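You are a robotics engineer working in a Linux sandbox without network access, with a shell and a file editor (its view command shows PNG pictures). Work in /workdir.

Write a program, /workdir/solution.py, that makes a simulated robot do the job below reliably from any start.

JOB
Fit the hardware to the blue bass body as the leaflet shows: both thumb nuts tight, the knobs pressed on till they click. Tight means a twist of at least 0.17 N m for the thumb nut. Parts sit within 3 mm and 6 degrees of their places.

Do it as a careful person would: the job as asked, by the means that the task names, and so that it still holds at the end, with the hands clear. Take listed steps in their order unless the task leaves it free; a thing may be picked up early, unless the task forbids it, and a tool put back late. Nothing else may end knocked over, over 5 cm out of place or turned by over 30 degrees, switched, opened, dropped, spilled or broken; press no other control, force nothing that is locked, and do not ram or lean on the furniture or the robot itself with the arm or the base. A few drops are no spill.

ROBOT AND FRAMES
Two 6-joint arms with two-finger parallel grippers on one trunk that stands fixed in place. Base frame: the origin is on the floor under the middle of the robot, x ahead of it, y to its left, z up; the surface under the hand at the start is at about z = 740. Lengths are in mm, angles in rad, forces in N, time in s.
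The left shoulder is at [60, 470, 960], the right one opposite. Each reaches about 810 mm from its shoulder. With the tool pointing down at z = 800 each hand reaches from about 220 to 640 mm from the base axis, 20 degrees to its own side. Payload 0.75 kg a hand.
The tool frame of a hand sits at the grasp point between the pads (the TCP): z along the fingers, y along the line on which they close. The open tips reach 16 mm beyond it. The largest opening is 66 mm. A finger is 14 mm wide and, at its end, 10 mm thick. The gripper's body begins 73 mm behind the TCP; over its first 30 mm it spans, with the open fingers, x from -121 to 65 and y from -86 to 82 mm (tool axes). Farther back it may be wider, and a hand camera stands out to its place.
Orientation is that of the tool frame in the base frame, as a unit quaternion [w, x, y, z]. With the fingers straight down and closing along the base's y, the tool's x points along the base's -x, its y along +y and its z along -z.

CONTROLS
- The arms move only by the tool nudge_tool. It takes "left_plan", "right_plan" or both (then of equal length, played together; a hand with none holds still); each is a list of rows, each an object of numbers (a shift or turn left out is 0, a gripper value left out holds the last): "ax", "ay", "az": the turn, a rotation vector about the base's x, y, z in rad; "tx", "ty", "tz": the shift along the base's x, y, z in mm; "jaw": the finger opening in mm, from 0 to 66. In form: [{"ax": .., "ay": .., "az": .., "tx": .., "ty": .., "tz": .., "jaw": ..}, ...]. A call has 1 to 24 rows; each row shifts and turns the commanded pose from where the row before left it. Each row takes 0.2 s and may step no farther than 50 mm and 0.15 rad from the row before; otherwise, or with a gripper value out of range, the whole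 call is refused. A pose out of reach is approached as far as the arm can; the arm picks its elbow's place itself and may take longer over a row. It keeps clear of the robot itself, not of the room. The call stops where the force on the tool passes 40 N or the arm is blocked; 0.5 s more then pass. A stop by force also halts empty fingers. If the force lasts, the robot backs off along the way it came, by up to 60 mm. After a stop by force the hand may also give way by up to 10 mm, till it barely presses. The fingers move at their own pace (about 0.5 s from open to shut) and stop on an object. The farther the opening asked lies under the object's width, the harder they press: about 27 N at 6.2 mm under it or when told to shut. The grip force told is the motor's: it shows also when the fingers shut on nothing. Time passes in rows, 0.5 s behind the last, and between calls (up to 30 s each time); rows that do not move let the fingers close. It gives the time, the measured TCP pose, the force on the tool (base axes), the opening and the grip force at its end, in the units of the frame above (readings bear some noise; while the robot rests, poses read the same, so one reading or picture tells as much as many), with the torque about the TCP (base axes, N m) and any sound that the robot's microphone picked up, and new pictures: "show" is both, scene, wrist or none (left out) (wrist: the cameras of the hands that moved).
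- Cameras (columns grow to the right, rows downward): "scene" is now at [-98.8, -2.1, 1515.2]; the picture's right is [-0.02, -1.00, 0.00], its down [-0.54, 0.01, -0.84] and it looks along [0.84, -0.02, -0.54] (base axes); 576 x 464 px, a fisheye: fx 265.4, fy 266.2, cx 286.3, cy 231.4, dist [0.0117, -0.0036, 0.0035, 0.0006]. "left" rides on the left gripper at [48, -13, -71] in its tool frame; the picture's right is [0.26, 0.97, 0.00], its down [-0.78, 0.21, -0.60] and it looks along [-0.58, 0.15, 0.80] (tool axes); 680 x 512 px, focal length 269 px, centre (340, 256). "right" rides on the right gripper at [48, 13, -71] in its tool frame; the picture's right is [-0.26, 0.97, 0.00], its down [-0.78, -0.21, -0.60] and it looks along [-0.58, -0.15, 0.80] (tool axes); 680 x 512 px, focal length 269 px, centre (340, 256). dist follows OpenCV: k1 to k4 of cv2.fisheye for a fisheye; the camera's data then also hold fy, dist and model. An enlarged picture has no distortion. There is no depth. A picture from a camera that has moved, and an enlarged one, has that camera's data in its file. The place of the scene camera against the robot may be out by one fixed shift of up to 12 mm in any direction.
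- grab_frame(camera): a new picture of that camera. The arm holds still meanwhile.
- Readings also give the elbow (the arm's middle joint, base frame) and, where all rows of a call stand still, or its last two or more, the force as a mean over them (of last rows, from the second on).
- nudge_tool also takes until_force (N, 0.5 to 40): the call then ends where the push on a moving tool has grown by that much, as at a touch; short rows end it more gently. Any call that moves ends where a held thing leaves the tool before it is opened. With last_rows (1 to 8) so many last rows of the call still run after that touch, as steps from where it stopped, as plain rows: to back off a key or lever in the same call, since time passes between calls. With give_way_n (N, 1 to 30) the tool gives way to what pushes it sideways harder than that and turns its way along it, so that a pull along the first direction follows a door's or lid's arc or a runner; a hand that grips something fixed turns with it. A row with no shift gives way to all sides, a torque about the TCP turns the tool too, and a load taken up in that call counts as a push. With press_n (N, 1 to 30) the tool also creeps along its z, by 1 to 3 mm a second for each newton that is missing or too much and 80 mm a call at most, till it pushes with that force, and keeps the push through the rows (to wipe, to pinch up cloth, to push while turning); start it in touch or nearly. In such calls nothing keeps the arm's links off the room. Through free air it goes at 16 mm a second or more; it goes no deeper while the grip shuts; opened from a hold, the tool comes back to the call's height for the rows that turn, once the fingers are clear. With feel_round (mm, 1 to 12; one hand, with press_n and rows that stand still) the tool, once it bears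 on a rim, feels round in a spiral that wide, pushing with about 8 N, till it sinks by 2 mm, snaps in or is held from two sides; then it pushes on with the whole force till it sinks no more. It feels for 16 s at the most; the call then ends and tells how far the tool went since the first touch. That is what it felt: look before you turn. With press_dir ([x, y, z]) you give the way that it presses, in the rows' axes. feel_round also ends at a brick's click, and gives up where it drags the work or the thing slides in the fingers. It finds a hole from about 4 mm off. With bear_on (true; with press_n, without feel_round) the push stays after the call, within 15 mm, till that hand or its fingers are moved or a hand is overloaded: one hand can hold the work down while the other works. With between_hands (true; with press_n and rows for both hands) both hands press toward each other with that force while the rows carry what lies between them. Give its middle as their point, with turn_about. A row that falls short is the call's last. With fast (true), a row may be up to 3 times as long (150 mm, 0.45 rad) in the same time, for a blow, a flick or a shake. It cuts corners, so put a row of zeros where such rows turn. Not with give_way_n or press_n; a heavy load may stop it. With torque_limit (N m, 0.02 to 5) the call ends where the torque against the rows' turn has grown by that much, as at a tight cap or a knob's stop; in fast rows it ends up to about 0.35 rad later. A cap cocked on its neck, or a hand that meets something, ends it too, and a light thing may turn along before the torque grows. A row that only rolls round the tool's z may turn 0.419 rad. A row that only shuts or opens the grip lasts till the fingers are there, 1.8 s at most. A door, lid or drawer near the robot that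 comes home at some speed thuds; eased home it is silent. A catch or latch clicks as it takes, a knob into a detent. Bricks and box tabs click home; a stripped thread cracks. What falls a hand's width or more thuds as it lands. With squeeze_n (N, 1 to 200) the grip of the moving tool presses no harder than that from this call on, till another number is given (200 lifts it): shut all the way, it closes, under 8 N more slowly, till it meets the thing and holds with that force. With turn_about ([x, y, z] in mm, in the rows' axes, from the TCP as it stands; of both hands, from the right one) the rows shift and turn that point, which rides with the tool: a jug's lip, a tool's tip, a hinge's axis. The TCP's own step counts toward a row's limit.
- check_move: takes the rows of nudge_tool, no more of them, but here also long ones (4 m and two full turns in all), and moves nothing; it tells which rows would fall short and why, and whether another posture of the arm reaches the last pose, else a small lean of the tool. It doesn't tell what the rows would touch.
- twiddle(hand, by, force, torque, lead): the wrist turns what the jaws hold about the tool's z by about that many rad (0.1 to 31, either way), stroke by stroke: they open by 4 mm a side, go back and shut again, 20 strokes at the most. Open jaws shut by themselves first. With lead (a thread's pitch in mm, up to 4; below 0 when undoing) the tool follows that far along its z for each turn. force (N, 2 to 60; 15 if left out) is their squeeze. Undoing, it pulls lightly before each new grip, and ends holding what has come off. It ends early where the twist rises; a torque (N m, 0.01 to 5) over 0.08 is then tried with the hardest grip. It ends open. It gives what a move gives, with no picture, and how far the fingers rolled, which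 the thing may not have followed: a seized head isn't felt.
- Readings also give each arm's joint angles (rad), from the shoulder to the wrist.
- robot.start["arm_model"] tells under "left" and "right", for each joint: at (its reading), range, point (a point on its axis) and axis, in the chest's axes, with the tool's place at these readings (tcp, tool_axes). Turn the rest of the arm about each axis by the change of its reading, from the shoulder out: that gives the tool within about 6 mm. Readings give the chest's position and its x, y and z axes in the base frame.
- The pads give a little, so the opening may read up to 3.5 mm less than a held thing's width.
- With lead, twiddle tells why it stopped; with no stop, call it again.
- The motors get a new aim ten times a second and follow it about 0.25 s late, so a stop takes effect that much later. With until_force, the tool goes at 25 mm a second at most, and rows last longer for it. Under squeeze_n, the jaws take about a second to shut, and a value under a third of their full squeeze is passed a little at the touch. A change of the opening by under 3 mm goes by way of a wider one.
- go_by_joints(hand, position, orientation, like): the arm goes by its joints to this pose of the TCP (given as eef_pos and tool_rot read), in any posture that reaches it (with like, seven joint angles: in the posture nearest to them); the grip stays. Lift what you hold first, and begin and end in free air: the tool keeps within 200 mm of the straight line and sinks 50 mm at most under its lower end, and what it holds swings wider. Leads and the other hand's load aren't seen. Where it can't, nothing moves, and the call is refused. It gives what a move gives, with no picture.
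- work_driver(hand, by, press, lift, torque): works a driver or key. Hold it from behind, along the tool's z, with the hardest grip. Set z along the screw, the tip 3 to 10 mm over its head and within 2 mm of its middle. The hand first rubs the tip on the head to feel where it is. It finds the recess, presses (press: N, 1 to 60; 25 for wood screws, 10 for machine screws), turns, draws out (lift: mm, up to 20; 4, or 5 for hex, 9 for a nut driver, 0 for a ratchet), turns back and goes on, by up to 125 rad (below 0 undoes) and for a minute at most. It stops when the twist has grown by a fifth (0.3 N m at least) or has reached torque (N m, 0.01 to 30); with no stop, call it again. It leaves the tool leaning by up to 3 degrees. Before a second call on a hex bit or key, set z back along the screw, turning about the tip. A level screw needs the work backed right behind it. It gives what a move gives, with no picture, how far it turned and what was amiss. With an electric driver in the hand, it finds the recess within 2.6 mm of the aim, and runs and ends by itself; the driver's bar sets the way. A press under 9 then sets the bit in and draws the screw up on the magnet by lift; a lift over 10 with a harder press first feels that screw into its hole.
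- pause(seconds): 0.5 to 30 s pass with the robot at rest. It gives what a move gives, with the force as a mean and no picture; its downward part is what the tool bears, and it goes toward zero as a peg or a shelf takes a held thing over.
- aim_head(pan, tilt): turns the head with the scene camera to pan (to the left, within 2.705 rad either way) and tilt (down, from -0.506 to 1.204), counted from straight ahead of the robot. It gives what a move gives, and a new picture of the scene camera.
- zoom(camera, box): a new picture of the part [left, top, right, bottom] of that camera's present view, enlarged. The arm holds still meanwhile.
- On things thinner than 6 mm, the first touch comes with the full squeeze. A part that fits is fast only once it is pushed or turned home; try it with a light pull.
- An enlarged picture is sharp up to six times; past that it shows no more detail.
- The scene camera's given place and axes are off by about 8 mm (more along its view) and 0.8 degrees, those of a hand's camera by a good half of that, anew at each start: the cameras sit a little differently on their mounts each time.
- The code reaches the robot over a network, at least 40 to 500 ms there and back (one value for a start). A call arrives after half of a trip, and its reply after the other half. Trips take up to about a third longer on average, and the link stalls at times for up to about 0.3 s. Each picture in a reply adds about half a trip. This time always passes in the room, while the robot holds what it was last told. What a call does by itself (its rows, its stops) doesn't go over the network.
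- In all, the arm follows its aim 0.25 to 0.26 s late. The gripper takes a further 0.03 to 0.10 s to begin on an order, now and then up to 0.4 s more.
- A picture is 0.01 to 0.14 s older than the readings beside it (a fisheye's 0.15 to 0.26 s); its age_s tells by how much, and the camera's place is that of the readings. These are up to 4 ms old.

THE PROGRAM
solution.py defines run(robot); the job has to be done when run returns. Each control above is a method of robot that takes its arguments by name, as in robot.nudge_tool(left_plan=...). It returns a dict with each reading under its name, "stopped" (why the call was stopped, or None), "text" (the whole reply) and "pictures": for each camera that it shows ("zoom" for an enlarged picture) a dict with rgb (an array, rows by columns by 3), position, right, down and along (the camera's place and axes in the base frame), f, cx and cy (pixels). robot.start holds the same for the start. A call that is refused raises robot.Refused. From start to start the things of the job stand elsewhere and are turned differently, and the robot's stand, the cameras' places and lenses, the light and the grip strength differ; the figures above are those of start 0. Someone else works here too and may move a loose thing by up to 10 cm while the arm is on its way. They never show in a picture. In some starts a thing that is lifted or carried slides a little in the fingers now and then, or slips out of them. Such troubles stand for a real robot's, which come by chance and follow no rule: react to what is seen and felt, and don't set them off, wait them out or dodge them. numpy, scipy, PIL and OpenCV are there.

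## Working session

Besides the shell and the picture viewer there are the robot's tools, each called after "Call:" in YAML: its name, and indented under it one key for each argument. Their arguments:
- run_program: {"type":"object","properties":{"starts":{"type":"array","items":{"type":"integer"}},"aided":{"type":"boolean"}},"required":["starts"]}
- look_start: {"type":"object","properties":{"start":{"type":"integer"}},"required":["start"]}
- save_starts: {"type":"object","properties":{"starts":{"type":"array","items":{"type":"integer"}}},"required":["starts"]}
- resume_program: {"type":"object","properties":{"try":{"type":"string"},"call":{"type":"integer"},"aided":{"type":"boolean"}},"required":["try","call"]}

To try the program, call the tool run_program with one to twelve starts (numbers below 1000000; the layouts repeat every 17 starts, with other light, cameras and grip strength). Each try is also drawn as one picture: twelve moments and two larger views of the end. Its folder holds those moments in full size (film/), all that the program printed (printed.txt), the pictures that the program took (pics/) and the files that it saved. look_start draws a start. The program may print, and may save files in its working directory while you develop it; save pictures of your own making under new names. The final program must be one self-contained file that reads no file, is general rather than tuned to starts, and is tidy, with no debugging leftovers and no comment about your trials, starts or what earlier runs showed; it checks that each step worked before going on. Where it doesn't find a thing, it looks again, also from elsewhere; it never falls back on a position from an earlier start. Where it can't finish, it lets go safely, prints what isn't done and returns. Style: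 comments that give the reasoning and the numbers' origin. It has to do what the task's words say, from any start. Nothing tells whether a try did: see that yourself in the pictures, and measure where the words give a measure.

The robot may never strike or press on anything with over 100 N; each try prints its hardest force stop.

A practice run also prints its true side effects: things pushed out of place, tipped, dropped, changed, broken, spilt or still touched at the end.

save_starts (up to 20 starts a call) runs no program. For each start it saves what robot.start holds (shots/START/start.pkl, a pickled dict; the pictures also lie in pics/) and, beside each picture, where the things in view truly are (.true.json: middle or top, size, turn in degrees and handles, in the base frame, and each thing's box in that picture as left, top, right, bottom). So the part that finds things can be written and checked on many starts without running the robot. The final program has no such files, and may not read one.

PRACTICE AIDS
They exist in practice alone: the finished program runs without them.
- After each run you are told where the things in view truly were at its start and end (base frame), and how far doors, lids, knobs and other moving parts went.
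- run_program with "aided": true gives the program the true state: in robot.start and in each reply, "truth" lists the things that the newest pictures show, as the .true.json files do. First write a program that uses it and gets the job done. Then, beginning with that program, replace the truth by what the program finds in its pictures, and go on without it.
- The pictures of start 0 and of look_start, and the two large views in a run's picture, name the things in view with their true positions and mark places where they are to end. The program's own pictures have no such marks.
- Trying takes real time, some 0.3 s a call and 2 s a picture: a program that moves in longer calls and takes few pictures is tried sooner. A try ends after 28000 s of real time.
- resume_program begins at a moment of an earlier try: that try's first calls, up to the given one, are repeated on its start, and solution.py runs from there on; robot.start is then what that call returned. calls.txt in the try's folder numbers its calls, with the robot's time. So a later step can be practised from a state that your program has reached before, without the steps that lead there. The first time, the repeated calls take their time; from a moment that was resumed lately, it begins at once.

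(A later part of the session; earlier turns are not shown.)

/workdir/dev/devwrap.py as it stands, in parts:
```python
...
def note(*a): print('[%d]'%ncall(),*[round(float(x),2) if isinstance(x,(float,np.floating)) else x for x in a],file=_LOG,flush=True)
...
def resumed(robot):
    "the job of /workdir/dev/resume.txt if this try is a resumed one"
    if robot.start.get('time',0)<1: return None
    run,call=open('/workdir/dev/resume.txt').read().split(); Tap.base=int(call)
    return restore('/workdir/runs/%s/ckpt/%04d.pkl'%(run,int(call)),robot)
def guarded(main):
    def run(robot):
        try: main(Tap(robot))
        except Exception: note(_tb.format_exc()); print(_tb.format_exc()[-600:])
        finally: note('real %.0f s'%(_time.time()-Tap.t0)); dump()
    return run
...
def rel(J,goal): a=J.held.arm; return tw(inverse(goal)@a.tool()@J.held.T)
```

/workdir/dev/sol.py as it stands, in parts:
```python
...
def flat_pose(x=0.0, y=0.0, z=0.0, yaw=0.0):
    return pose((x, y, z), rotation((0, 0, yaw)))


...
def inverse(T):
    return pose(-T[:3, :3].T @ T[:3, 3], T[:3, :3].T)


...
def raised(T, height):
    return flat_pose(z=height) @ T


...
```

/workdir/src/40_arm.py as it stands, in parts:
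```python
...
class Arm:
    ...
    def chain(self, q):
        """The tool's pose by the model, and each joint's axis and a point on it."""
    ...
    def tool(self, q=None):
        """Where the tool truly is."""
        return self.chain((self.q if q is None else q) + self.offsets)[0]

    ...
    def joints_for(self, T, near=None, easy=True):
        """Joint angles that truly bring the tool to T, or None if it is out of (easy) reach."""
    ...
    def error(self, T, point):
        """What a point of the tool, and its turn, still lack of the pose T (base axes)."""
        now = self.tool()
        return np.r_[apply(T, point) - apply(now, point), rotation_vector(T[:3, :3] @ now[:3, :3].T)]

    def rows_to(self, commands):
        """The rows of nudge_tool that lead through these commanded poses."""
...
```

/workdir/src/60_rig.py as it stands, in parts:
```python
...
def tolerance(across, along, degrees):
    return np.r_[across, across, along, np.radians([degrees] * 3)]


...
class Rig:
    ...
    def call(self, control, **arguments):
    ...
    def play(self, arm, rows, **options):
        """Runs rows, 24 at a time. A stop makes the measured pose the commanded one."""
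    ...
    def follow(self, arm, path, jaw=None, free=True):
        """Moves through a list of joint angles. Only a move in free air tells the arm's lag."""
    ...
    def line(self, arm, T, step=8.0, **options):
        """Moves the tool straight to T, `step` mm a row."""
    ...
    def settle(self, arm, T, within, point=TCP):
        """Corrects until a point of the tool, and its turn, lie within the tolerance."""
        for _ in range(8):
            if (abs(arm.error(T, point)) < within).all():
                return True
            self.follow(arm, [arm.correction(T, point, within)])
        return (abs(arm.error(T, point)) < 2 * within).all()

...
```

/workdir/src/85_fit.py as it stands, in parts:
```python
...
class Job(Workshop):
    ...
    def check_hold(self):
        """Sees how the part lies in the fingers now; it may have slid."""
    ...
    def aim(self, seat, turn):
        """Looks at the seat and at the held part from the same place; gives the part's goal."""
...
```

```bash
cd /workdir && cat src/80_job* src/85_fit* dev/devwrap.py dev/x5.py build.py; cat runs/013_start14/notes.txt
```

```text
# ---------------------------------------------------------------------------
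# Getting to know the bench, and finding the parts on it
# ---------------------------------------------------------------------------

class Part:
    def __init__(self, kind, T):
        self.kind, self.T = kind, T


class Workshop:
    """What is known of the bench, the body and the parts, and the ways to look at them."""

    # Poses for the survey: x, distance from the middle line, heading toward the arm's own
    # side, tilt. They keep the hand between the shoulders, where no wall can stand, and well
    # above all that stands on the bench. The last is where the arm waits.
    SURVEY = [(300, 110, 0, -10), (440, 130, -20, 5), (530, 260, -30, 5), (530, 420, 0, 0),
              (430, 440, 90, -10), (400, 440, -90, -15), (310, 400, 0, -10)]
    SURVEY_HEIGHT = 280.0

    def __init__(self, robot):
        self.rig = Rig(robot)
        self.seats, self.loose, self.held = leaflet(), [], None
        self.body = self.bench = self.planner = None

    def waiting_pose(self, arm, station=-1):
        x, y, heading, tilt = self.SURVEY[station]
        side = np.sign(arm.shoulder[1])
        return pose((x, side * y, BENCH + self.SURVEY_HEIGHT), tool_axes(side * np.radians(heading), np.radians(tilt)))

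    def park(self, arm):
        if self.planner is None:
            self.rig.follow(arm, [arm.joints_for(self.waiting_pose(arm))], OPEN)
        elif np.linalg.norm(arm.tool()[:3, 3] - self.waiting_pose(arm)[:3, 3]) > 40:
            self.travel(arm, self.waiting_pose(arm))

    def survey(self, shift=(0, 0)):
        """Looks over the whole bench with both hands and maps it anew."""
        views = []
        for arm in self.rig.arms:
            self.park(arm)
        for arm in self.rig.arms:
            for station in range(len(self.SURVEY)):
                q = arm.joints_for(flat_pose(*shift) @ self.waiting_pose(arm, station), easy=False)
                if q is not None:
                    self.rig.follow(arm, [q], OPEN)
                    views.append(self.rig.look(arm))
        if self.body is None:
            self.calibrate(views)
            for view in views:
                view.camera = view.arm.tool(view.q) @ view.arm.mount
                self.rig.hide_fingers(view.arm, view)
        self.bench, self.loose = Bench(views, self.body), []
        self.update()
        drawmap(self.bench)  #dev

    def calibrate(self, views):
        body, agreement = find_body([view for view in views if view.arm is self.rig.right], BENCH + BODY_HEIGHT)
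        note("body", tw(body), agreement)  #dev
        if agreement < 0.3:
            raise Trouble("the body is not in sight")
        calibration, pockets = Calibration(self.rig.arms, body), pocket_edges(POCKETS)
        for arm in self.rig.arms[::-1]:
            for jaw in (30, OPEN):
                self.rig.set_jaw(arm, jaw)
                fingers = finger_edges(arm.width)
                view = self.rig.look(arm, apply(arm.tool(), fingers.points), 8, mask=False)
                view.camera = arm.mount
                fit = Fit([view], fingers, np.eye(4), calibration.uncertainty(arm, None))
                note("finger", fit.support, tw(fit.T)); draw(fit, [view], "finger")  #dev
                if fit.support > 0.5:
                    calibration.add(arm, None, view.camera, fit)
            stations, wanted = self.stations(arm, calibration.body, pockets), 7 if arm is self.rig.right else 6
            while wanted and stations:
                # The nearest view comes first, then always the one that tells most.
                telling = [np.linalg.slogdet(calibration.uncertainty(arm, q))[1] * any(s[0] is arm and s[1] is not None for s in calibration.sightings)
                           - 6 * np.log(distance) for q, distance in stations]
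                q, distance = stations.pop(int(np.argmax(telling)))
                self.rig.follow(arm, [q])
                view = self.rig.look(arm, apply(calibration.body, pockets.points), 25)
                fit = Fit([view], pockets, calibration.body, calibration.uncertainty(arm, view.q))
                note("body", len(stations), distance, fit.support, fit.count, tw(inverse(calibration.body) @ fit.T)); draw(fit, [view], "body")  #dev
                if fit.support > 0.75 and fit.count > 100:
                    calibration.add(arm, view.q, view.camera, fit)
                    wanted -= 1
            self.park(arm)
            note("offsets", np.degrees(arm.offsets), tw(inverse(arm.given_mount) @ arm.mount), calibration.body[:3, 3])  #dev
            if wanted > 3:
                raise Trouble("the body's pockets can't be made out")
        self.body = calibration.body

    def stations(self, arm, body, pockets):
        """Postures over the near side of the bench that have most of the pockets in sight."""
        view, found = View(self.rig.lenses[arm.side], arm.mount), []
        self.rig.hide_fingers(arm, view)
        points = apply(body, pockets.points[::4])
        bearing = np.arctan2(*(points.mean(0) - arm.shoulder)[1::-1])
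        for swing, reach, height in corners((-0.3, 0, 0.3), (330, 440, 540), (130, 220)):
            position = np.r_[arm.shoulder[:2] + reach * np.array([np.cos(bearing + swing), np.sin(bearing + swing)]), body[2, 3] + height]
            for turn, tilt, _ in np.radians(corners((0, 45, -45, 90, -90, 140, -140), (-20, 5, 30, 45), [0])):
                T = pose(position, tool_axes(bearing + turn, tilt))
                if T[0, 3] < points[:, 0].mean() + 40 and abs(T[1, 3]) < 450 and view.shows(apply(inverse(T), points)).mean() > 0.75:
                    q = arm.joints_for(T)
                    if q is not None:
                        found.append((q, np.linalg.norm(apply(T, arm.mount[:3, 3]) - points.mean(0))))
        return found

    def fitted(self):
        return [seat for seat in self.seats if seat.part is not None]

    def update(self, without=None):
        """Renews the planner's obstacles, leaving out the part that is to be taken."""
        parts = [(part.kind, part.T) for part in self.loose if part is not without]
        parts += [(seat.kind, self.body @ seat.part) for seat in self.fitted()]
        self.planner = Planner(self.bench, Obstacles(self.bench, self.body, parts))

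    def travel(self, arm, T):
        """Takes the hand to T, open unless it holds a part, while the other arm waits aside."""
        for other in self.rig.arms:
            if other is not arm and not np.allclose(T, self.waiting_pose(arm)):
                self.park(other)
        holding = self.held is not None and self.held.arm is arm
        points = [HAND, finger_points(arm.width if holding else OPEN)] + ([apply(self.held.T, self.held.kind.points)] if holding else [])
        self.rig.follow(arm, self.planner.route(arm, T, np.vstack(points)), None if holding else OPEN)

    def nearer_arm(self, point):
        """The right arm does the fitting, so it is preferred by 100 mm."""
        return min(self.rig.arms, key=lambda arm: np.linalg.norm(point[:2] - arm.shoulder[:2]) - 100 * (arm is self.rig.right))

    def inspect(self, kind, middle, yaw):
        """Takes a close look at a place on the bench; gives the part of this kind there, if any."""
        arm = self.nearer_arm(middle)
        T = self.planner.viewpoint(arm, middle, 150 + 0.5 * kind.size[0])
        if T is None:
            return None
        self.travel(arm, T)
        view = self.rig.look(arm, middle + turned([(kind.size[0] / 2, 0), (kind.size[0] / 2, kind.size[2])]), 12)
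        # The footprint of a small part tells little about its turn.
        turns = np.arange(0, 180, 30) if kind is SADDLE else [0] if kind.turns != 1 else [0, 180]
        turns = [0, 25, -25, 180, 205, 155] if kind is BATTERY else turns
        cov = spread((6, 6, 1.5), (0.5, 0.5, 0.01 if not kind.turns else 10 if len(turns) > 2 else 5))
        guesses = [flat_pose(*middle, yaw + np.radians(turn)) @ flat_pose(*-kind.middle[:2]) for turn in turns]
        fits = [Fit([view], kind.shape, guess, cov) for guess in guesses]
        fit = max(fits, key=lambda fit: fit.support)
        note("inspect", kind.name, arm.side, middle, np.array([f.support for f in fits]), fit.count, tw(fit.T)); draw(fit, [view], "inspect_" + kind.name)  #dev
        return Part(kind, fit.T) if self.convincing(fit) else None

    @staticmethod
    def convincing(fit):
        return fit.support > 0.48 and fit.count > 20

    def find(self, kind):
        """A loose part of this kind: one that is known, else the likeliest spot that proves to be one."""
        for part in self.loose:
            if part.kind is kind:
                return part
        for spot in sorted(self.bench.spots, key=lambda spot: spot.unlike(kind))[:7]:
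            part = self.inspect(kind, spot.middle, spot.yaw) if spot.unlike(kind) < 2.5 else None
            if part:
                self.bench.take(spot)
                self.loose.append(part)
                return part
        raise Trouble(f"no {kind.name} is to be seen")

    def sight(self, arm, shape, T, cov, hidden=(), tag=""):
        """Fits a shape to an enlarged picture of the place where it is expected."""
        view = self.rig.look(arm, apply(T, shape.points), 10)
        for piece in hidden:
            view.hide(piece, 2)
        fit = Fit([view], shape, T, cov)
        note(tag, fit.support, fit.count, tw(inverse(T) @ fit.T)); draw(fit, [view], tag)  #dev
        return fit

    def held_pieces(self, arm):
        return [apply(arm.tool() @ self.held.T, piece) for piece in self.held.kind.shape.pieces] if self.held else []

    def landmarks(self):
        """The body as it looks by now: its empty pockets and the parts fitted so far."""
        fitted = self.fitted()
        empty = [name for name, (x, y, _, _) in POCKETS.items() if not any(np.allclose(s.pose()[:2, 3], (x, y), atol=5) for s in fitted)]
        marks = [pocket_edges([name]).marks for name in empty] + [moved(s.part, s.kind.shape.marks) for s in fitted if s.kind in (PICKUP, REST)]
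        pieces = [apply(s.part, piece) for s in fitted for piece in s.kind.shape.pieces if s.kind in (REST, PLATE)]
        screens = [apply(s.part, piece) for s in fitted for piece in s.kind.shape.pieces if s.kind not in (REST, PLATE)]
        return Shape(pieces, marks, 2.5, screens)

    def sight_body(self, arm):
        """Finds the body anew from where the hand is. That follows any shift of it, and takes
        up what the calibration has left of the arm's errors in this posture."""
        view, landmarks = self.rig.look(arm), self.landmarks()
        for piece in self.held_pieces(arm):
            view.hide(piece, 4)
        for cov in (spread((1.5, 1.5, 0.8), (0.25, 0.25, 0.5)), spread((8, 8, 0.8), (0.25, 0.25, 3))):
            fit = Fit([view], landmarks, self.body, cov)
            note("landmarks", fit.support, fit.count, tw(inverse(self.body) @ fit.T), "sd", deg6(np.sqrt(np.diag(fit.cov)))); draw(fit, [view], "landmarks")  #dev
            if fit.support > 0.6 and fit.count > 30:
                self.body = flat_pose(*fit.T[:2, 3], self.body[2, 3], yaw_of(fit.T))
                return fit.T
        raise Trouble("the body is not where it was")

    def sight_seat(self, arm, body, seat, cov):
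        """Fits the part that is to be in a seat; those that stand round it are masked."""
        kind, T = seat.kind, body @ (seat.pose() if seat.part is None else seat.part)
        waist = apply(T, kind.middle)[2]
        others = [apply(body @ other.part, piece) for other in self.fitted() if other is not seat for piece in other.kind.shape.pieces]
        shape = Shape(kind.shape.pieces, [kind.shape.marks], kind.shape.step, floor=-seat.pose()[2, 3] - 4)
        hidden = [piece for piece in others if piece[:, 2].max() > waist] + self.held_pieces(arm)
        return self.sight(arm, shape, T, cov, hidden, "seat_" + kind.name)


# ---------------------------------------------------------------------------
# The job: fetching each part and fitting it
# ---------------------------------------------------------------------------

class Job(Workshop):
    def pick(self, arm, part, grip):
        kind, rig = part.kind, self.rig
        self.update()
        self.travel(arm, raised(part.T @ grip, HOVER))
        cov = spread((4, 4, 1.5), (0.5, 0.5, 3 if kind.turns else 0.01))
        fit = self.sight(arm, kind.shape, part.T, cov, tag="hover_" + kind.name)
        if not self.convincing(fit):
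            raise Trouble(f"the {kind.name} is no longer where it was")
        T = fit.T @ grip
        rig.line(arm, raised(T, kind.size[2]), 15, jaw=opening(kind))
        rig.settle(arm, raised(T, kind.size[2]), tolerance(2, 5, 2))
        rig.line(arm, T, 5)
        if not rig.settle(arm, T, tolerance(1, 1, 1.2), PAD):
            raise Trouble(f"the fingers don't get down round the {kind.name}")
        note("grip at", deg6(arm.error(T, PAD)))  #dev
        rig.set_jaw(arm, 0)
        note("width", arm.width, arm.grip)  #dev
        if abs(arm.width + 0.7 - kind.width) > 3:
            raise Trouble(f"the fingers missed the {kind.name}")
        # Shutting centres the part between the fingers, but doesn't move it along them.
        part.arm, part.T = arm, inverse(arm.tool()) @ fit.T
        part.T[1, 3] -= apply(part.T, kind.hold)[1]
        self.loose.remove(part)
        self.held = part
        self.update()
        rig.line(arm, raised(T, 35), 10)

    def check_hold(self):
        """Sees how the part lies in the fingers now; it may have slid."""
        part, arm = self.held, self.held.arm
        for mm, degrees in ((1.2, 2.5), (4, 9)):
            cov = spread(mm, (degrees, degrees, degrees if part.kind.turns else 0.01))
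            fit = self.sight(arm, part.kind.shape, arm.tool() @ part.T, cov, tag="held_" + part.kind.name)
            if self.convincing(fit):
                part.T = inverse(arm.tool()) @ fit.T
                return
        raise Trouble(f"the {part.kind.name} is not in the fingers as it should be")

    def let_go(self):
        arm = self.held.arm
        self.rig.set_jaw(arm, min(OPEN, self.held.kind.width + 7))
        self.held = None
        self.rig.line(arm, raised(arm.tool(), 25), 6)

    def set_down(self, place):
        part, arm = self.held, self.held.arm
        self.travel(arm, raised(place @ inverse(part.T), 40))
        self.check_hold()
        T = place @ inverse(part.T)
        self.rig.line(arm, raised(T, 5))
        self.rig.settle(arm, raised(T, 4), tolerance(2, 1.5, 1.5), part.T[:3, 3])
        self.rig.line(arm, raised(T, -1.5), 2, free=False)
        note("set down", deg6(arm.error(T, part.T[:3, 3])))  #dev
        part.T = arm.tool() @ part.T
        self.let_go()
        self.loose.append(part)
        self.update()

    def fetch(self, seat):
        """Gets a part into the right hand in a grip that suits its seat. One that lies too far
        off for that is first set down where that hand can take it."""
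        kind, right = seat.kind, self.rig.right
        part = self.find(kind)
        for _ in range(3):
            self.update(without=part)
            goal = self.body @ seat.pose()
            cost, grip, end = self.planner.carry(right, kind, self.planner.picks(right, kind, part.T, True), goal)
            note("direct", kind.name, cost)  #dev
            if cost < 9:
                self.pick(right, part, grip)
                return inverse(goal) @ end
            picks = [(arm, self.planner.picks(arm, kind, part.T, False)) for arm in self.rig.arms]
            arm, picks = min(picks, key=lambda pair: pair[1][0][0] + 2 * (pair[0] is not right) if pair[1] else np.inf)
            cost, grip, place = self.planner.relay(arm, kind, picks, right, goal) if picks else (np.inf, None, None)
            if grip is None:
                break
            note("relay", arm.side, cost, picks[0][0], tw(place), "tilt", 180 - tilt_of(grip))  #dev
            self.pick(arm, part, grip)
            self.set_down(place)
        raise Trouble(f"there is no way to grip the {kind.name}")

    def aim(self, seat, turn):
        """Looks at the seat and at the held part from the same place; gives the part's goal."""
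        arm = self.rig.right
        body = self.sight_body(arm)
        if seat.base is not None:
            fit = self.sight_seat(arm, body, seat.base, spread((0.5, 0.5, 0.3), (0.2, 0.2, 0.4)))
            if self.convincing(fit):
                body = fit.T @ inverse(seat.base.part)
        self.check_hold()
        return body @ seat.pose() @ turn

    def offer(self, seat, turn):
        arm = self.rig.right
        self.travel(arm, raised(self.body @ seat.pose() @ turn @ inverse(self.held.T), seat.kind.entry + 32))
        return self.aim(seat, turn)
import pickle as _pickle, time as _time, traceback as _tb, os as _os, json as _json, io as _io
np.set_printoptions(precision=2,suppress=True,linewidth=200)
_LOG=open('notes.txt','w')
class Tap:
    calls=[]; base=0
    def __init__(s,robot):
        s._r=robot; s.start=robot.start; s.Refused=robot.Refused
        Tap.calls=[('start',{},s._strip(robot.start))]; Tap.t0=_time.time()
    @staticmethod
    def _strip(r):
        r=dict(r); r['pictures']={c:{k:v for k,v in p.items() if k!='rgb'} for c,p in r.get('pictures',{}).items()}; return r
    def __getattr__(s,name):
        if name.startswith('__'): raise AttributeError(name)
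        def f(**kw):
            r=getattr(s._r,name)(**kw); Tap.calls.append((name,kw,s._strip(r)))
            extra=[l for l in r['text'].split('\n') if not l.startswith(('left','right','time','chest','head','taken','truth','stops so far','stopped')) and 'of its own' not in l]
            if extra or r.get('stopped'): note('   !',name,r.get('stopped'),extra)
            if len(Tap.calls)%100==0: dump()
            return r
        return f
def ncall(): return Tap.base+len(Tap.calls)-1
def note(*a): print('[%d]'%ncall(),*[round(float(x),2) if isinstance(x,(float,np.floating)) else x for x in a],file=_LOG,flush=True)
def tw(T):
    t=to_twist(T); return np.r_[t[:3],np.degrees(t[3:])]
def deg6(t): return np.r_[t[:3],np.degrees(t[3:])]
def dump():
    if not getattr(Tap,'offline',0): _pickle.dump(Tap.calls,open('log.pkl','wb'))
def _named(): return {id(v):k for k,v in globals().items() if not k.startswith('_') and (isinstance(v,type) and v.__module__==Tap.__module__ or type(v).__module__==Tap.__module__ and k.isupper())}
def checkpoint(job,tag=''):
    import gzip
    named=_named(); _os.makedirs('ckpt',exist_ok=True)
    class P(_pickle.Pickler):
        def persistent_id(s,o): return 'robot' if isinstance(o,Tap) else named.get(id(o))
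    with gzip.open('ckpt/%04d.pkl'%ncall(),'wb',1) as f: P(f,2).dump(job)
    note('CHECKPOINT',tag)
def restore(path,robot):
    import gzip
    class U(_pickle.Unpickler):
        def persistent_load(s,k): return robot if k=='robot' else globals()[k]
    return U(gzip.open(path)).load()
def resumed(robot):
    "the job of /workdir/dev/resume.txt if this try is a resumed one"
    if robot.start.get('time',0)<1: return None
    run,call=open('/workdir/dev/resume.txt').read().split(); Tap.base=int(call)
    return restore('/workdir/runs/%s/ckpt/%04d.pkl'%(run,int(call)),robot)
def guarded(main):
    def run(robot):
        try: main(Tap(robot))
        except Exception: note(_tb.format_exc()); print(_tb.format_exc()[-600:])
        finally: note('real %.0f s'%(_time.time()-Tap.t0)); dump()
    return run
def draw(fit,views,tag):
    from PIL import Image
    _os.makedirs('fits',exist_ok=True)
    for k,v in enumerate(views):
        im=(255*(v.rgb/255.)**.7).astype(np.uint8); im[v.open==0]=(im[v.open==0]*.7+[30,0,30]).astype(np.uint8)
        if hasattr(fit,'matched'):
            p=fit.profiles
            for u,m,w in zip(p.pixels,fit.matched,p.view_of):
                if w==k: cv2.circle(im,tuple((u*16).round().astype(int)),18,(0,255,0) if m else (255,0,0),-1,cv2.LINE_AA,4)
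        Image.fromarray(im).save('fits/%04d_%s%s.jpg'%(ncall(),tag.replace(' ','_'),k or ''),quality=85)
def drawmap(b):
    from PIL import Image
    H=b.loose; im=cv2.applyColorMap(np.clip(np.sqrt(H)*14,0,255).astype(np.uint8),cv2.COLORMAP_TURBO)[...,::-1].copy(); im[H==0]=0; im[(H==0)&~b.top]=60
    for sp in b.spots:
        box=cv2.boxPoints(cv2.minAreaRect(sp.xy.astype(np.float32))); cv2.polylines(im,[np.stack(b.grid.index(box)[::-1],1).astype(np.int32)],True,{'brass':(255,200,0),'dark':(255,0,255),'light':(255,255,255)}[sp.colour])
    _os.makedirs('fits',exist_ok=True); Image.fromarray(im[::-1,::-1]).save('fits/%04d_map.png'%ncall())
def rel(J,goal): a=J.held.arm; return tw(inverse(goal)@a.tool()@J.held.T)
def main(robot):
    J=resumed(robot)
    if J is None:
        J=Job(robot); J.survey(); checkpoint(J,'surveyed')
    seat=J.seats[0]
    turn=J.fetch(seat); goal=J.offer(seat,turn); J.goal=goal; J.turn=turn
    checkpoint(J,'offered')
    rig=J.rig; R=rig.right; H=J.held.T
    # contact test: deliberately 5 mm off, on the stud tops
    off=goal@flat_pose(0,5); T=off@inverse(H)
    rig.line(R,raised(T,14)); note(rig.settle(R,raised(T,13.5),tolerance(.6,1,.6),H[:3,3]),rel(J,off))
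    for z in np.arange(12,-4,-1.5):
        r=rig.follow(R,[R.joints_for(raised(T,z),R.q,False)],free=False); note('z',z,rel(J,off),r['right_ft_force'])
    J.check_hold()
    rig.line(R,raised(T,30)); J.check_hold()
    checkpoint(J,'tested')
run=guarded(main)
"python3 build.py -> final solution.py (lines ending in #dev are dropped); python3 build.py dev [files] -> development build"
import sys,glob
def source(dev=False):
    s=''.join(open(f).read() for f in sorted(glob.glob('/workdir/src/*.py')))
    return s if dev else ''.join(l for l in s.splitlines(True) if not l.rstrip().endswith('#dev'))
def devsource(files=()):
    return source(True).rstrip()+'\n\n\n'+open('/workdir/dev/devwrap.py').read()+'\n'+''.join(open(f).read() for f in files)
if __name__=='__main__':
    s=devsource(sys.argv[2:]) if len(sys.argv)>1 else source().rstrip()+'\n'
    open('/workdir/solution.py','w').write(s); compile(s,'solution.py','exec'); print(len(s.splitlines()),'lines')
[32] body [ 480. -310.  782.    0.    0.    0.] 0.8
[34] finger 0.9 [ 1.91 -2.39 -3.38  0.06  0.48 -0.25]
[36] finger 0.82 [ 0.02 -0.01 -0.08  0.02  0.38  0.16]
[38] body 99 207.5 1.0 326 [ 9.23 -1.32  1.98  1.29 -0.04  0.24]
[41] body 98 273.56 1.0 362 [ 4.58 -1.64  6.11 -0.63 -0.67 -1.21]
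[43] body 97 211.7 1.0 342 [-0.55 -1.06 -0.71 -0.12  0.19  0.11]
[46] body 96 224.38 1.0 305 [-0.21  0.19  0.39  0.34  0.06  0.03]
[48] body 95 210.43 1.0 308 [-0.01 -0.03 -0.12  0.02  0.06  0.  ]
[50] body 94 212.25 1.0 318 [ 0.11 -0.03  0.01  0.25 -0.07  0.05]
[52] body 93 216.63 1.0 307 [ 0.11  0.29 -0.1   0.2   0.05  0.04]
[53] offsets [ 0.42 -0.27  0.87 -0.99 -0.84  0.44] [ 2.73 -1.42  3.47 -0.29  0.01  0.18] [ 485.84 -314.77  780.49]
[55] finger 0.87 [-1.47 -1.26 -4.46 -0.44 -0.22 -2.16]
[57] finger 0.83 [ 0.16 -1.64 -1.08 -0.04 -0.2  -0.04]
[59] body 73 441.42 1.0 361 [ 25.41  24.1  -16.43   1.99   0.69   0.99]
[62] body 72 547.19 0.46 162 [-26.89 -16.39  10.72  -0.52   1.79  -2.53]
[64] body 71 450.42 0.16 57 [ 0.31 -3.84  7.12  0.18 -0.22 -0.29]
[66] body 70 486.28 0.07 26 [ 9.76 -0.5   8.81 -0.83 -0.84  0.63]
[68] body 69 551.36 0.49 160 [-23.43 -12.57   3.78   0.06   1.99  -1.95]
[70] body 68 516.45 0.49 158 [-23.07 -13.55   4.25  -0.22   2.33  -1.99]
[72] body 67 618.59 0.13 46 [ 7.87 -5.76 17.56 -0.59 -0.74  0.19]
[74] body 66 492.48 0.08 28 [12.23  3.29  4.09 -0.31 -0.96  0.92]
[76] body 65 548.39 0.44 160 [-15.52  -7.79  -2.32   0.54   1.91  -1.02]
[78] body 64 575.64 0.09 33 [ 5.72 -2.18  9.36 -0.7  -0.51  0.35]
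[80] body 63 545.69 0.17 60 [ 5.37 -1.85 10.2  -0.41 -0.59  0.28]
[82] body 62 705.21 0.3 107 [-11.29   1.23 -15.71   0.9    1.03  -0.58]
[84] body 61 508.24 0.47 169 [-13.78  -7.72  -3.47   0.5    2.16  -0.94]
[86] body 60 567.71 0.24 70 [-6.03 -4.85 -0.59  0.3   0.47 -0.5 ]
[88] body 59 486.27 0.2 48 [-5.69  1.82 -9.93  2.13  0.42 -0.58]
[90] body 58 596.56 0.1 29 [-1.67  0.01 -1.91  0.15  0.25 -0.11]
[92] body 57 542.62 1.0 362 [-32.06 -19.04   4.29  -0.75   2.31  -2.72]
[94] body 56 475.47 0.48 153 [ 0.2   3.77 -7.07  0.5   0.    0.2 ]
[96] body 55 508.25 0.48 174 [-0.89  0.14 -5.16  0.04  0.18  0.09]
[98] body 54 523.19 1.0 360 [-4.5  -5.64 -2.48  0.14 -0.09 -0.08]
[100] body 53 477.95 1.0 357 [-0.35  2.09  1.48 -0.12 -0.05 -0.66]
[102] body 52 457.92 1.0 362 [-0.55  1.02 -2.28  0.22 -0.17 -0.01]
[104] body 51 465.97 1.0 362 [ 0.1  -0.03  0.23  0.01 -0.02 -0.11]
[105] offsets [ 1.38 -0.58  0.77 -2.17 -2.56  1.98] [ 2.43 -2.76  2.61  0.53 -0.56  1.46] [ 487.76 -317.46  780.54]
[105] CHECKPOINT surveyed
[107] inspect bridge right [ 387.   -505.    738.54] [0.88 0.6 ] 261 [ 389.53 -510.78  738.18    0.02   -0.19 -177.73]
[107] direct bridge inf
[107] relay right 0.54 0.54 [ 384.88 -538.2   738.54    0.      0.     60.  ] tilt 0.0
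[109] hover_bridge 0.87 285 [ 2.1  -0.35  1.25 -1.34 -0.17 -0.06]
[112] grip at [-0.15  0.7  -0.46 -0.04 -0.54  0.31]
[113] width 55.9 33.1
[116] held_bridge 0.75 200 [ 0.31 -0.37 -1.34  0.99  0.85  0.52]
[118] set down [ 1.21 -0.75  0.73  0.1  -0.11 -0.15]
[120] direct bridge 0.0
[123] hover_bridge 0.77 246 [ 0.65  0.22  0.37  0.23 -0.52 -0.29]
[125] grip at [ 0.81 -0.18  0.76 -0.09 -0.17 -0.06]
[126] width 55.8 33.3
[129] landmarks 1.0 88 [-0.04 -0.34 -0.3   0.1  -0.02  0.08] sd [0.34 0.16 0.28 0.15 0.19 0.11]
[130] held_bridge 0.77 209 [ 0.34 -0.08  0.35  0.19 -0.25 -0.03]
[130] CHECKPOINT offered
[135] True [-0.27  0.26 13.39 -0.07  0.22  0.15]
[136] z 12.0 [ 2.52 -0.79 12.73  0.12 -0.58 -0.18] [-2.1, -1.3, 0.0]
[137] z 10.5 [ 1.27 -0.26 11.66 -0.02 -0.44 -0.36] [1.9, 0.1, 0.1]
[138] z 9.0 [ 1.32 -0.13 11.07 -0.06 -0.41 -0.32] [-5.4, -1.4, 1.2]
[139] z 7.5 [ 2.7   0.23 10.93  0.02 -0.83 -0.28] [2.3, 0.4, 4.2]
[140] z 6.0 [ 2.76  0.22 10.72  0.05 -0.9  -0.2 ] [1.6, 1.5, 9.5]
[141] z 4.5 [ 2.85  0.22 10.73  0.05 -0.92 -0.2 ] [-4.2, -0.4, 10.4]
[142] z 3.0 [ 3.6   0.44 10.74  0.1  -1.11 -0.21] [0.1, 1.0, 14.8]
[143] z 1.5 [ 3.82  0.47 10.57  0.13 -1.31 -0.2 ] [-0.9, 0.9, 18.1]
[144] z 0.0 [ 4.08  0.46 10.59  0.24 -1.33 -0.22] [-9.5, -1.3, 16.5]
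[145] z -1.5 [ 4.73  0.42 10.51  0.31 -1.49 -0.23] [-7.8, -1.2, 18.0]
[146] z -3.0 [ 4.89  0.45 10.3   0.35 -1.72 -0.23] [-3.2, -0.7, 23.6]
[147] held_bridge 0.74 195 [-0.79  0.29  0.22 -0.17  1.03 -0.14]
[149] held_bridge 0.72 192 [ 0.64 -0.4   0.25 -0.05  0.1   0.06]
[149] CHECKPOINT tested
[149] real 295 s
```

```bash
cd /workdir && cat > dev/x6.py <<'EOF'
def spiral():
    yield from [np.zeros(2)]*3
    for r,n in ((0.8,5),(1.6,8),(2.4,10)):
        for k in range(n): yield r*np.array([np.cos(2*np.pi*k/n),np.sin(2*np.pi*k/n)])
def own(J,aim,goal,push=2.5):
    rig=J.rig; R=rig.right; H=J.held.T; kind=J.held.kind; T=aim@inverse(H); p=H[:3,3]
    rig.line(R,raised(T,kind.entry+5)); ok=rig.settle(R,raised(T,kind.entry+2.5),tolerance(.6,1,.5),p); note('settled',ok,rel(J,goal))
    rig.follow(R,[R.joints_for(raised(T,kind.entry-push),R.q,False)],free=False)
    for n,o in enumerate(spiral()):
        e=R.error(T,p); note('  at',rel(J,goal))
        if -e[2]<kind.entry-1.5: return n
        step=e[:2]+o; step*=min(1,1.5/np.linalg.norm(step))
        rig.play(R,R.rows_to([flat_pose(*step)@R.command]))
    return None
def feel(J,aim,goal):
    rig=J.rig; R=rig.right; H=J.held.T; kind=J.held.kind; T=aim@inverse(H); p=H[:3,3]
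    rig.line(R,raised(T,kind.entry+5)); ok=rig.settle(R,raised(T,kind.entry+2),tolerance(.6,1,.5),p); note('settled',ok,rel(J,goal))
    r=rig.call('nudge_tool',right_plan=[{}]*2,press_n=8,feel_round=4,press_dir=[0,0,-1]); R.command=R.chain(R.q)[0]
    note('  felt',rel(J,goal),r['time'])
    return 0 if -R.error(T,p)[2]<kind.entry-1.5 else None
def out(J,goal):
    R=J.rig.right; J.rig.line(R,raised(R.tool(),goal[2,3]+J.held.kind.entry+10-(R.tool()@J.held.T)[2,3]),3,free=False)
    J.rig.line(R,raised(goal@inverse(J.held.T),J.held.kind.entry+25)); J.check_hold()
def main(robot):
    J=resumed(robot); goal=J.goal
    for o in [(0,0),(1.8,0),(-1.8,0),(0,1.8),(0,-1.8)]:
        for f in (own,feel):
            n=f(J,goal@flat_pose(*o),goal); note('RESULT',f.__name__,o,n); out(J,goal)
run=guarded(main)
EOF
python3 build.py dev dev/x6.py; echo "013_start2 86" > dev/resume.txt; sed -n 80,90p runs/013_start2/calls.txt | cut -c1-150
```

```text
1574 lines
80 152.1 s nudge_tool
81 153.2 s nudge_tool
82 154.4 s nudge_tool
83 155.9 s nudge_tool
84 158.0 s nudge_tool
85 158.1 s grab_frame
86 158.3 s zoom
87 160.7 s nudge_tool
88 161.5 s nudge_tool
89 162.3 s nudge_tool
90 163.0 s nudge_tool
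```

Call:
resume_program:
  try: "013_start2"
  call: 86

```text
start 2: the program ran to its end; ended at 319 s after 147 calls; force stops 0; side effects: bridge is still touched; picture: runs/014_start2/film.png
truly, at the start (base frame, mm): pickup middle [326.0, 152.0, 752.0], turned -92.0 degrees; pickup middle [378.0, 249.0, 752.0], turned -119.0 degrees; bridge middle [338.0, -421.0, 747.0], turned -90.0 degrees; saddle middle [569.0, 302.0, 747.0], turned -166.0 degrees; saddle middle [437.0, 352.0, 747.0], turned -89.0 degrees; saddle middle [254.0, 183.0, 747.0], turned 112.0 degrees; saddle middle [522.0, 266.0, 747.0], turned 180.0 degrees; block battery middle [291.0, -494.0, 748.0], turned -175.0 degrees; control plate middle [605.0, -547.0, 756.0], turned 169.0 degrees; thumb rest middle [492.0, 200.0, 747.0], turned 84.0 degrees; thumb nut middle [564.0, -615.0, 747.0], turned -108.0 degrees; thumb nut middle [525.0, -464.0, 747.0], turned -76.0 degrees; dome knob middle [607.0, -446.0, 749.0], turned 9.0 degrees; dome knob middle [413.0, -505.0, 749.0], turned -74.0 degrees; dome knob middle [503.0, -394.0, 749.0], turned 33.0 degrees; bass body middle [439.0, -120.0, 767.0], turned -90.0 degrees
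truly, at the end (base frame, mm): pickup middle [326.0, 152.0, 752.0], turned -92.0 degrees; pickup middle [378.0, 249.0, 752.0], turned -119.0 degrees; bridge middle [436.0, -293.0, 822.0], turned -90.0 degrees; saddle middle [569.0, 302.0, 747.0], turned -166.0 degrees; saddle middle [437.0, 352.0, 747.0], turned -89.0 degrees; saddle middle [254.0, 183.0, 747.0], turned 112.0 degrees; saddle middle [522.0, 266.0, 747.0], turned 180.0 degrees; block battery middle [291.0, -494.0, 748.0], turned -175.0 degrees; control plate middle [605.0, -547.0, 756.0], turned 169.0 degrees; thumb rest middle [492.0, 200.0, 747.0], turned 84.0 degrees; thumb nut middle [564.0, -615.0, 747.0], turned -108.0 degrees; thumb nut middle [525.0, -464.0, 747.0], turned -76.0 degrees; dome knob middle [413.0, -505.0, 749.0], turned -74.0 degrees; dome knob middle [503.0, -394.0, 749.0], turned 33.0 degrees; bass body middle [438.0, -121.0, 767.0], turned -90.0 degrees; diffuser block middle [290.0, 416.0, 792.0], turned -91.0 degrees
```

```bash
cd /workdir && cat runs/014_start2/notes.txt | cut -c1-260
```

```text
[92] settled True [ 0.19 -0.23 12.9   0.09 -0.07  0.22]
[93]   at [ 0.23 -0.63 11.12  0.08 -0.03  0.06]
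[94]   at [ 0.36 -0.6  11.09  0.1  -0.09  0.06]
[95]   at [ 0.36 -0.6  11.09  0.1  -0.09  0.06]
[96]   at [ 0.31 -0.62 11.1   0.11 -0.11  0.06]
[97]   at [ 0.31 -0.62 11.1   0.11 -0.11  0.06]
[98]   at [ 0.32 -0.64 11.1   0.08 -0.12  0.09]
[99]   at [ 0.32 -0.49 11.08  0.06 -0.16  0.09]
[100]   at [ 0.34 -0.53 11.08  0.01 -0.18  0.15]
[101]   at [ 0.36 -0.51 11.09 -0.   -0.2   0.08]
[102]   at [ 0.36 -0.51 11.09 -0.   -0.2   0.08]
[103]   at [ 0.45 -0.42 11.1   0.01 -0.22  0.08]
[104]   at [ 0.47 -0.46 11.1  -0.07 -0.25  0.08]
[105]   at [ 1.13 -0.16  6.64 -0.18 -0.2  -0.23]
[105] RESULT own (0, 0) 12
[108] held_bridge 0.7 173 [-1.28 -0.56  0.83 -0.27  1.46 -0.05]
[113] settled True [ 0.11 -0.48 12.54  0.07 -0.15 -0.48]
[114]    ! nudge_tool stopped in row 2 (right hand): it sank and bears again, or is held from two sides; the commanded pose is now the measured one ['the right tool went since the first touch: [-1.9, -1.4, -10.7]']
[114]   felt [-0.11 -1.45  0.74 -0.58 -0.53  0.72] 188.8
[114] RESULT feel (0, 0) 0
[117] held_bridge 0.78 195 [ 0.3   0.4  -0.29  0.81  0.18 -0.31]
[126] settled True [ 1.13  0.57 12.78 -0.05 -0.07  0.41]
[127]   at [ 1.28  0.61 10.15  0.02 -0.01  0.51]
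[128]   at [1.24 0.7  9.35 0.01 0.01 0.52]
[129]   at [1.22 0.49 8.9  0.06 0.07 0.32]
[129] RESULT own (1.8, 0) 2
[132] held_bridge 0.73 181 [ 0.32  0.14  1.45 -0.91 -3.91  0.19]
[138] settled True [ 2.3   0.17 12.92 -0.09 -0.16  0.11]
[139]    ! nudge_tool stopped in row 2 (right hand): it sank and bears again, or is held from two sides; the commanded pose is now the measured one ['the right tool went since the first touch: [-0.2, -1.9, -10.2]']
[139]   felt [ 2.04 -0.97  1.69  0.52 -0.35  0.53] 218.8
[139] RESULT feel (1.8, 0) 0
[142] held_bridge 0.73 183 [-0.75 -0.57  0.09  3.26  0.23 -0.25]
[145] settled True [-2.28 -0.41 13.06 -0.44  0.19  0.3 ]
[146]   at [ 0.92  2.07 12.03  0.44 -0.54 -0.02]
[147]   at [ 0.94  2.1  12.03  0.47 -0.59 -0.03]
[148]   at [ 0.93  2.16 12.03  0.61 -0.82 -0.06]
[149]   at [ 0.88  2.14 11.93  0.82 -1.2  -0.05]
[150]   at [ 0.77  2.04 11.95  0.85 -1.32 -0.02]
[151]   at [ 0.82  1.98 12.04  0.98 -1.33 -0.09]
[152]   at [-0.97  1.17 11.83  0.97 -1.3  -0.09]
[153]   at [-0.91  1.11 11.83  1.06 -1.48 -0.11]
[154]   at [-1.15  0.99 11.86  1.23 -1.64 -0.18]
[155]   at [-1.14  0.89 11.86  1.22 -1.63 -0.19]
[156]   at [-1.11  0.85 11.95  1.24 -1.63 -0.21]
[157]   at [-0.91  0.57 12.13  1.23 -1.65 -0.23]
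[158]   at [-0.97  0.23 12.13  1.29 -1.78 -0.47]
[159]   at [-1.29 -0.06 12.14  1.35 -1.88 -0.81]
[160]   at [-4.34 -1.84 12.26  1.22 -1.6  -0.52]
[161]   at [-4.61 -1.94 12.23  1.19 -1.56 -0.51]
[162]   at [-5.45 -2.45 12.46  1.05 -1.27 -0.42]
[163]   at [-5.55 -2.47 12.42  1.   -1.14 -0.39]
[164]   at [-5.59 -2.49 12.37  0.96 -1.04 -0.41]
[165]   at [-5.46 -2.47 12.31  0.79 -0.74 -0.41]
[166]   at [-5.47 -2.49 12.33  0.76 -0.66 -0.42]
[167]   at [-5.44 -2.45 12.3   0.63 -0.42 -0.42]
[168]   at [-3.86 -1.75 12.    0.6  -0.42 -0.45]
[169]   at [-3.77 -1.65 12.    0.61 -0.44 -0.45]
[170]   at [-3.59 -1.57 12.05  0.59 -0.4  -0.45]
[171]   at [-3.17 -1.02 12.22  0.57 -0.38 -0.42]
[172] RESULT own (-1.8, 0) None
[175] held_bridge 0.71 175 [-0.56  0.23  0.09 -3.36  0.4  -0.08]
[178] settled True [-1.86  0.33 12.81 -0.27  0.23 -0.2 ]
[179]    ! nudge_tool stopped in row 2 (right hand): it sank and bears again, or is held from two sides; the commanded pose is now the measured one ['the right tool went since the first touch: [-1.4, -2.3, -5.7]']
[179]   felt [-1.24 -1.32  1.49  0.1  -0.6   0.31] 260.2
[179] RESULT feel (-1.8, 0) 0
[182] held_bridge 0.8 197 [ 0.56 -0.01 -0.3  -0.16  0.2   0.07]
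[184] settled True [ 0.07  1.54 12.29 -0.23  0.19  0.33]
[185]   at [ 1.77  2.43 11.27  0.07 -0.3   0.07]
[186]   at [ 1.85  2.43 11.18  0.07 -0.3   0.07]
[187]   at [ 1.85  2.4  11.22  0.23 -0.59  0.05]
[188]   at [ 1.88  2.4  11.2   0.35 -0.76  0.03]
[189]   at [ 1.71  2.31 11.2   0.38 -0.89  0.05]
[190]   at [ 0.67  1.85 11.42  0.44 -1.   -0.15]
[191]   at [-0.54  0.64 10.72  0.42 -0.98 -0.64]
[192]   at [-0.54  0.65 10.77  0.44 -1.01 -0.64]
[193]   at [-0.54  0.65 10.77  0.44 -1.01 -0.64]
[194]   at [-0.54  0.65 10.77  0.44 -1.01 -0.64]
[195]   at [-0.55  0.63 10.74  0.4  -0.89 -0.68]
[196]   at [-0.5   0.67 10.74  0.31 -0.91 -0.68]
[197]   at [-0.56  0.93 10.73  0.24 -0.79 -0.88]
[198]   at [-0.56  0.93 10.73  0.24 -0.79 -0.88]
[199]   at [-0.47  0.93 10.73  0.24 -0.8  -0.88]
[200]   at [-0.47  0.93 10.73  0.24 -0.8  -0.88]
[201]   at [-0.48  1.02 10.73  0.23 -0.81 -0.98]
[202]   at [-0.47  1.02 10.22  0.15 -0.64 -0.94]
[203]   at [-0.39  1.24  8.59  0.01 -0.34 -0.93]
[203] RESULT own (0, 1.8) 18
[206] held_bridge 0.71 174 [-0.43 -0.31  1.21 -0.01  3.15 -0.11]
[208] settled True [-0.17  1.71 12.7   0.16 -0.39  0.19]
[209]    ! nudge_tool stopped in row 2 (right hand): it sank and bears again, or is held from two sides; the commanded pose is now the measured one ['the right tool went since the first touch: [-3.3, -4.7, -10.3]']
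[209]   felt [-1.04 -1.87  1.63  0.86 -2.05  0.31] 294.3
[209] RESULT feel (0, 1.8) 0
[212] held_bridge 0.77 189 [ 0.54 -0.04  1.18  0.09  2.59  0.15]
[220] settled True [-0.01 -2.05 13.27 -0.25 -0.01 -0.19]
[221]   at [ 1.05 -1.15 12.01  0.14 -0.45  0.31]
[222]   at [ 0.9  -1.12 11.82  0.22 -0.45  0.25]
[223]   at [-0.19 -1.94  8.4   0.2  -0.32  0.32]
[223] RESULT own (0, -1.8) 2
[226] held_bridge 0.76 186 [ 0.11  0.63 -0.9  -0.02  0.67 -0.07]
[229] settled True [-0.23 -2.38 12.49 -0.48  0.4   0.17]
[230]    ! nudge_tool stopped in row 2 (right hand): it sank and bears again, or is held from two sides; the commanded pose is now the measured one ['the right tool went since the first touch: [-0.6, 0.9, -8.0]']
[230]   felt [ 0.    0.01  1.66 -0.23  1.15  0.43] 315.6
[230] RESULT feel (0, -1.8) 0
[233] held_bridge 0.74 181 [-0.65 -0.67  0.76  0.03 -0.52  0.09]
[233] real 260 s
```

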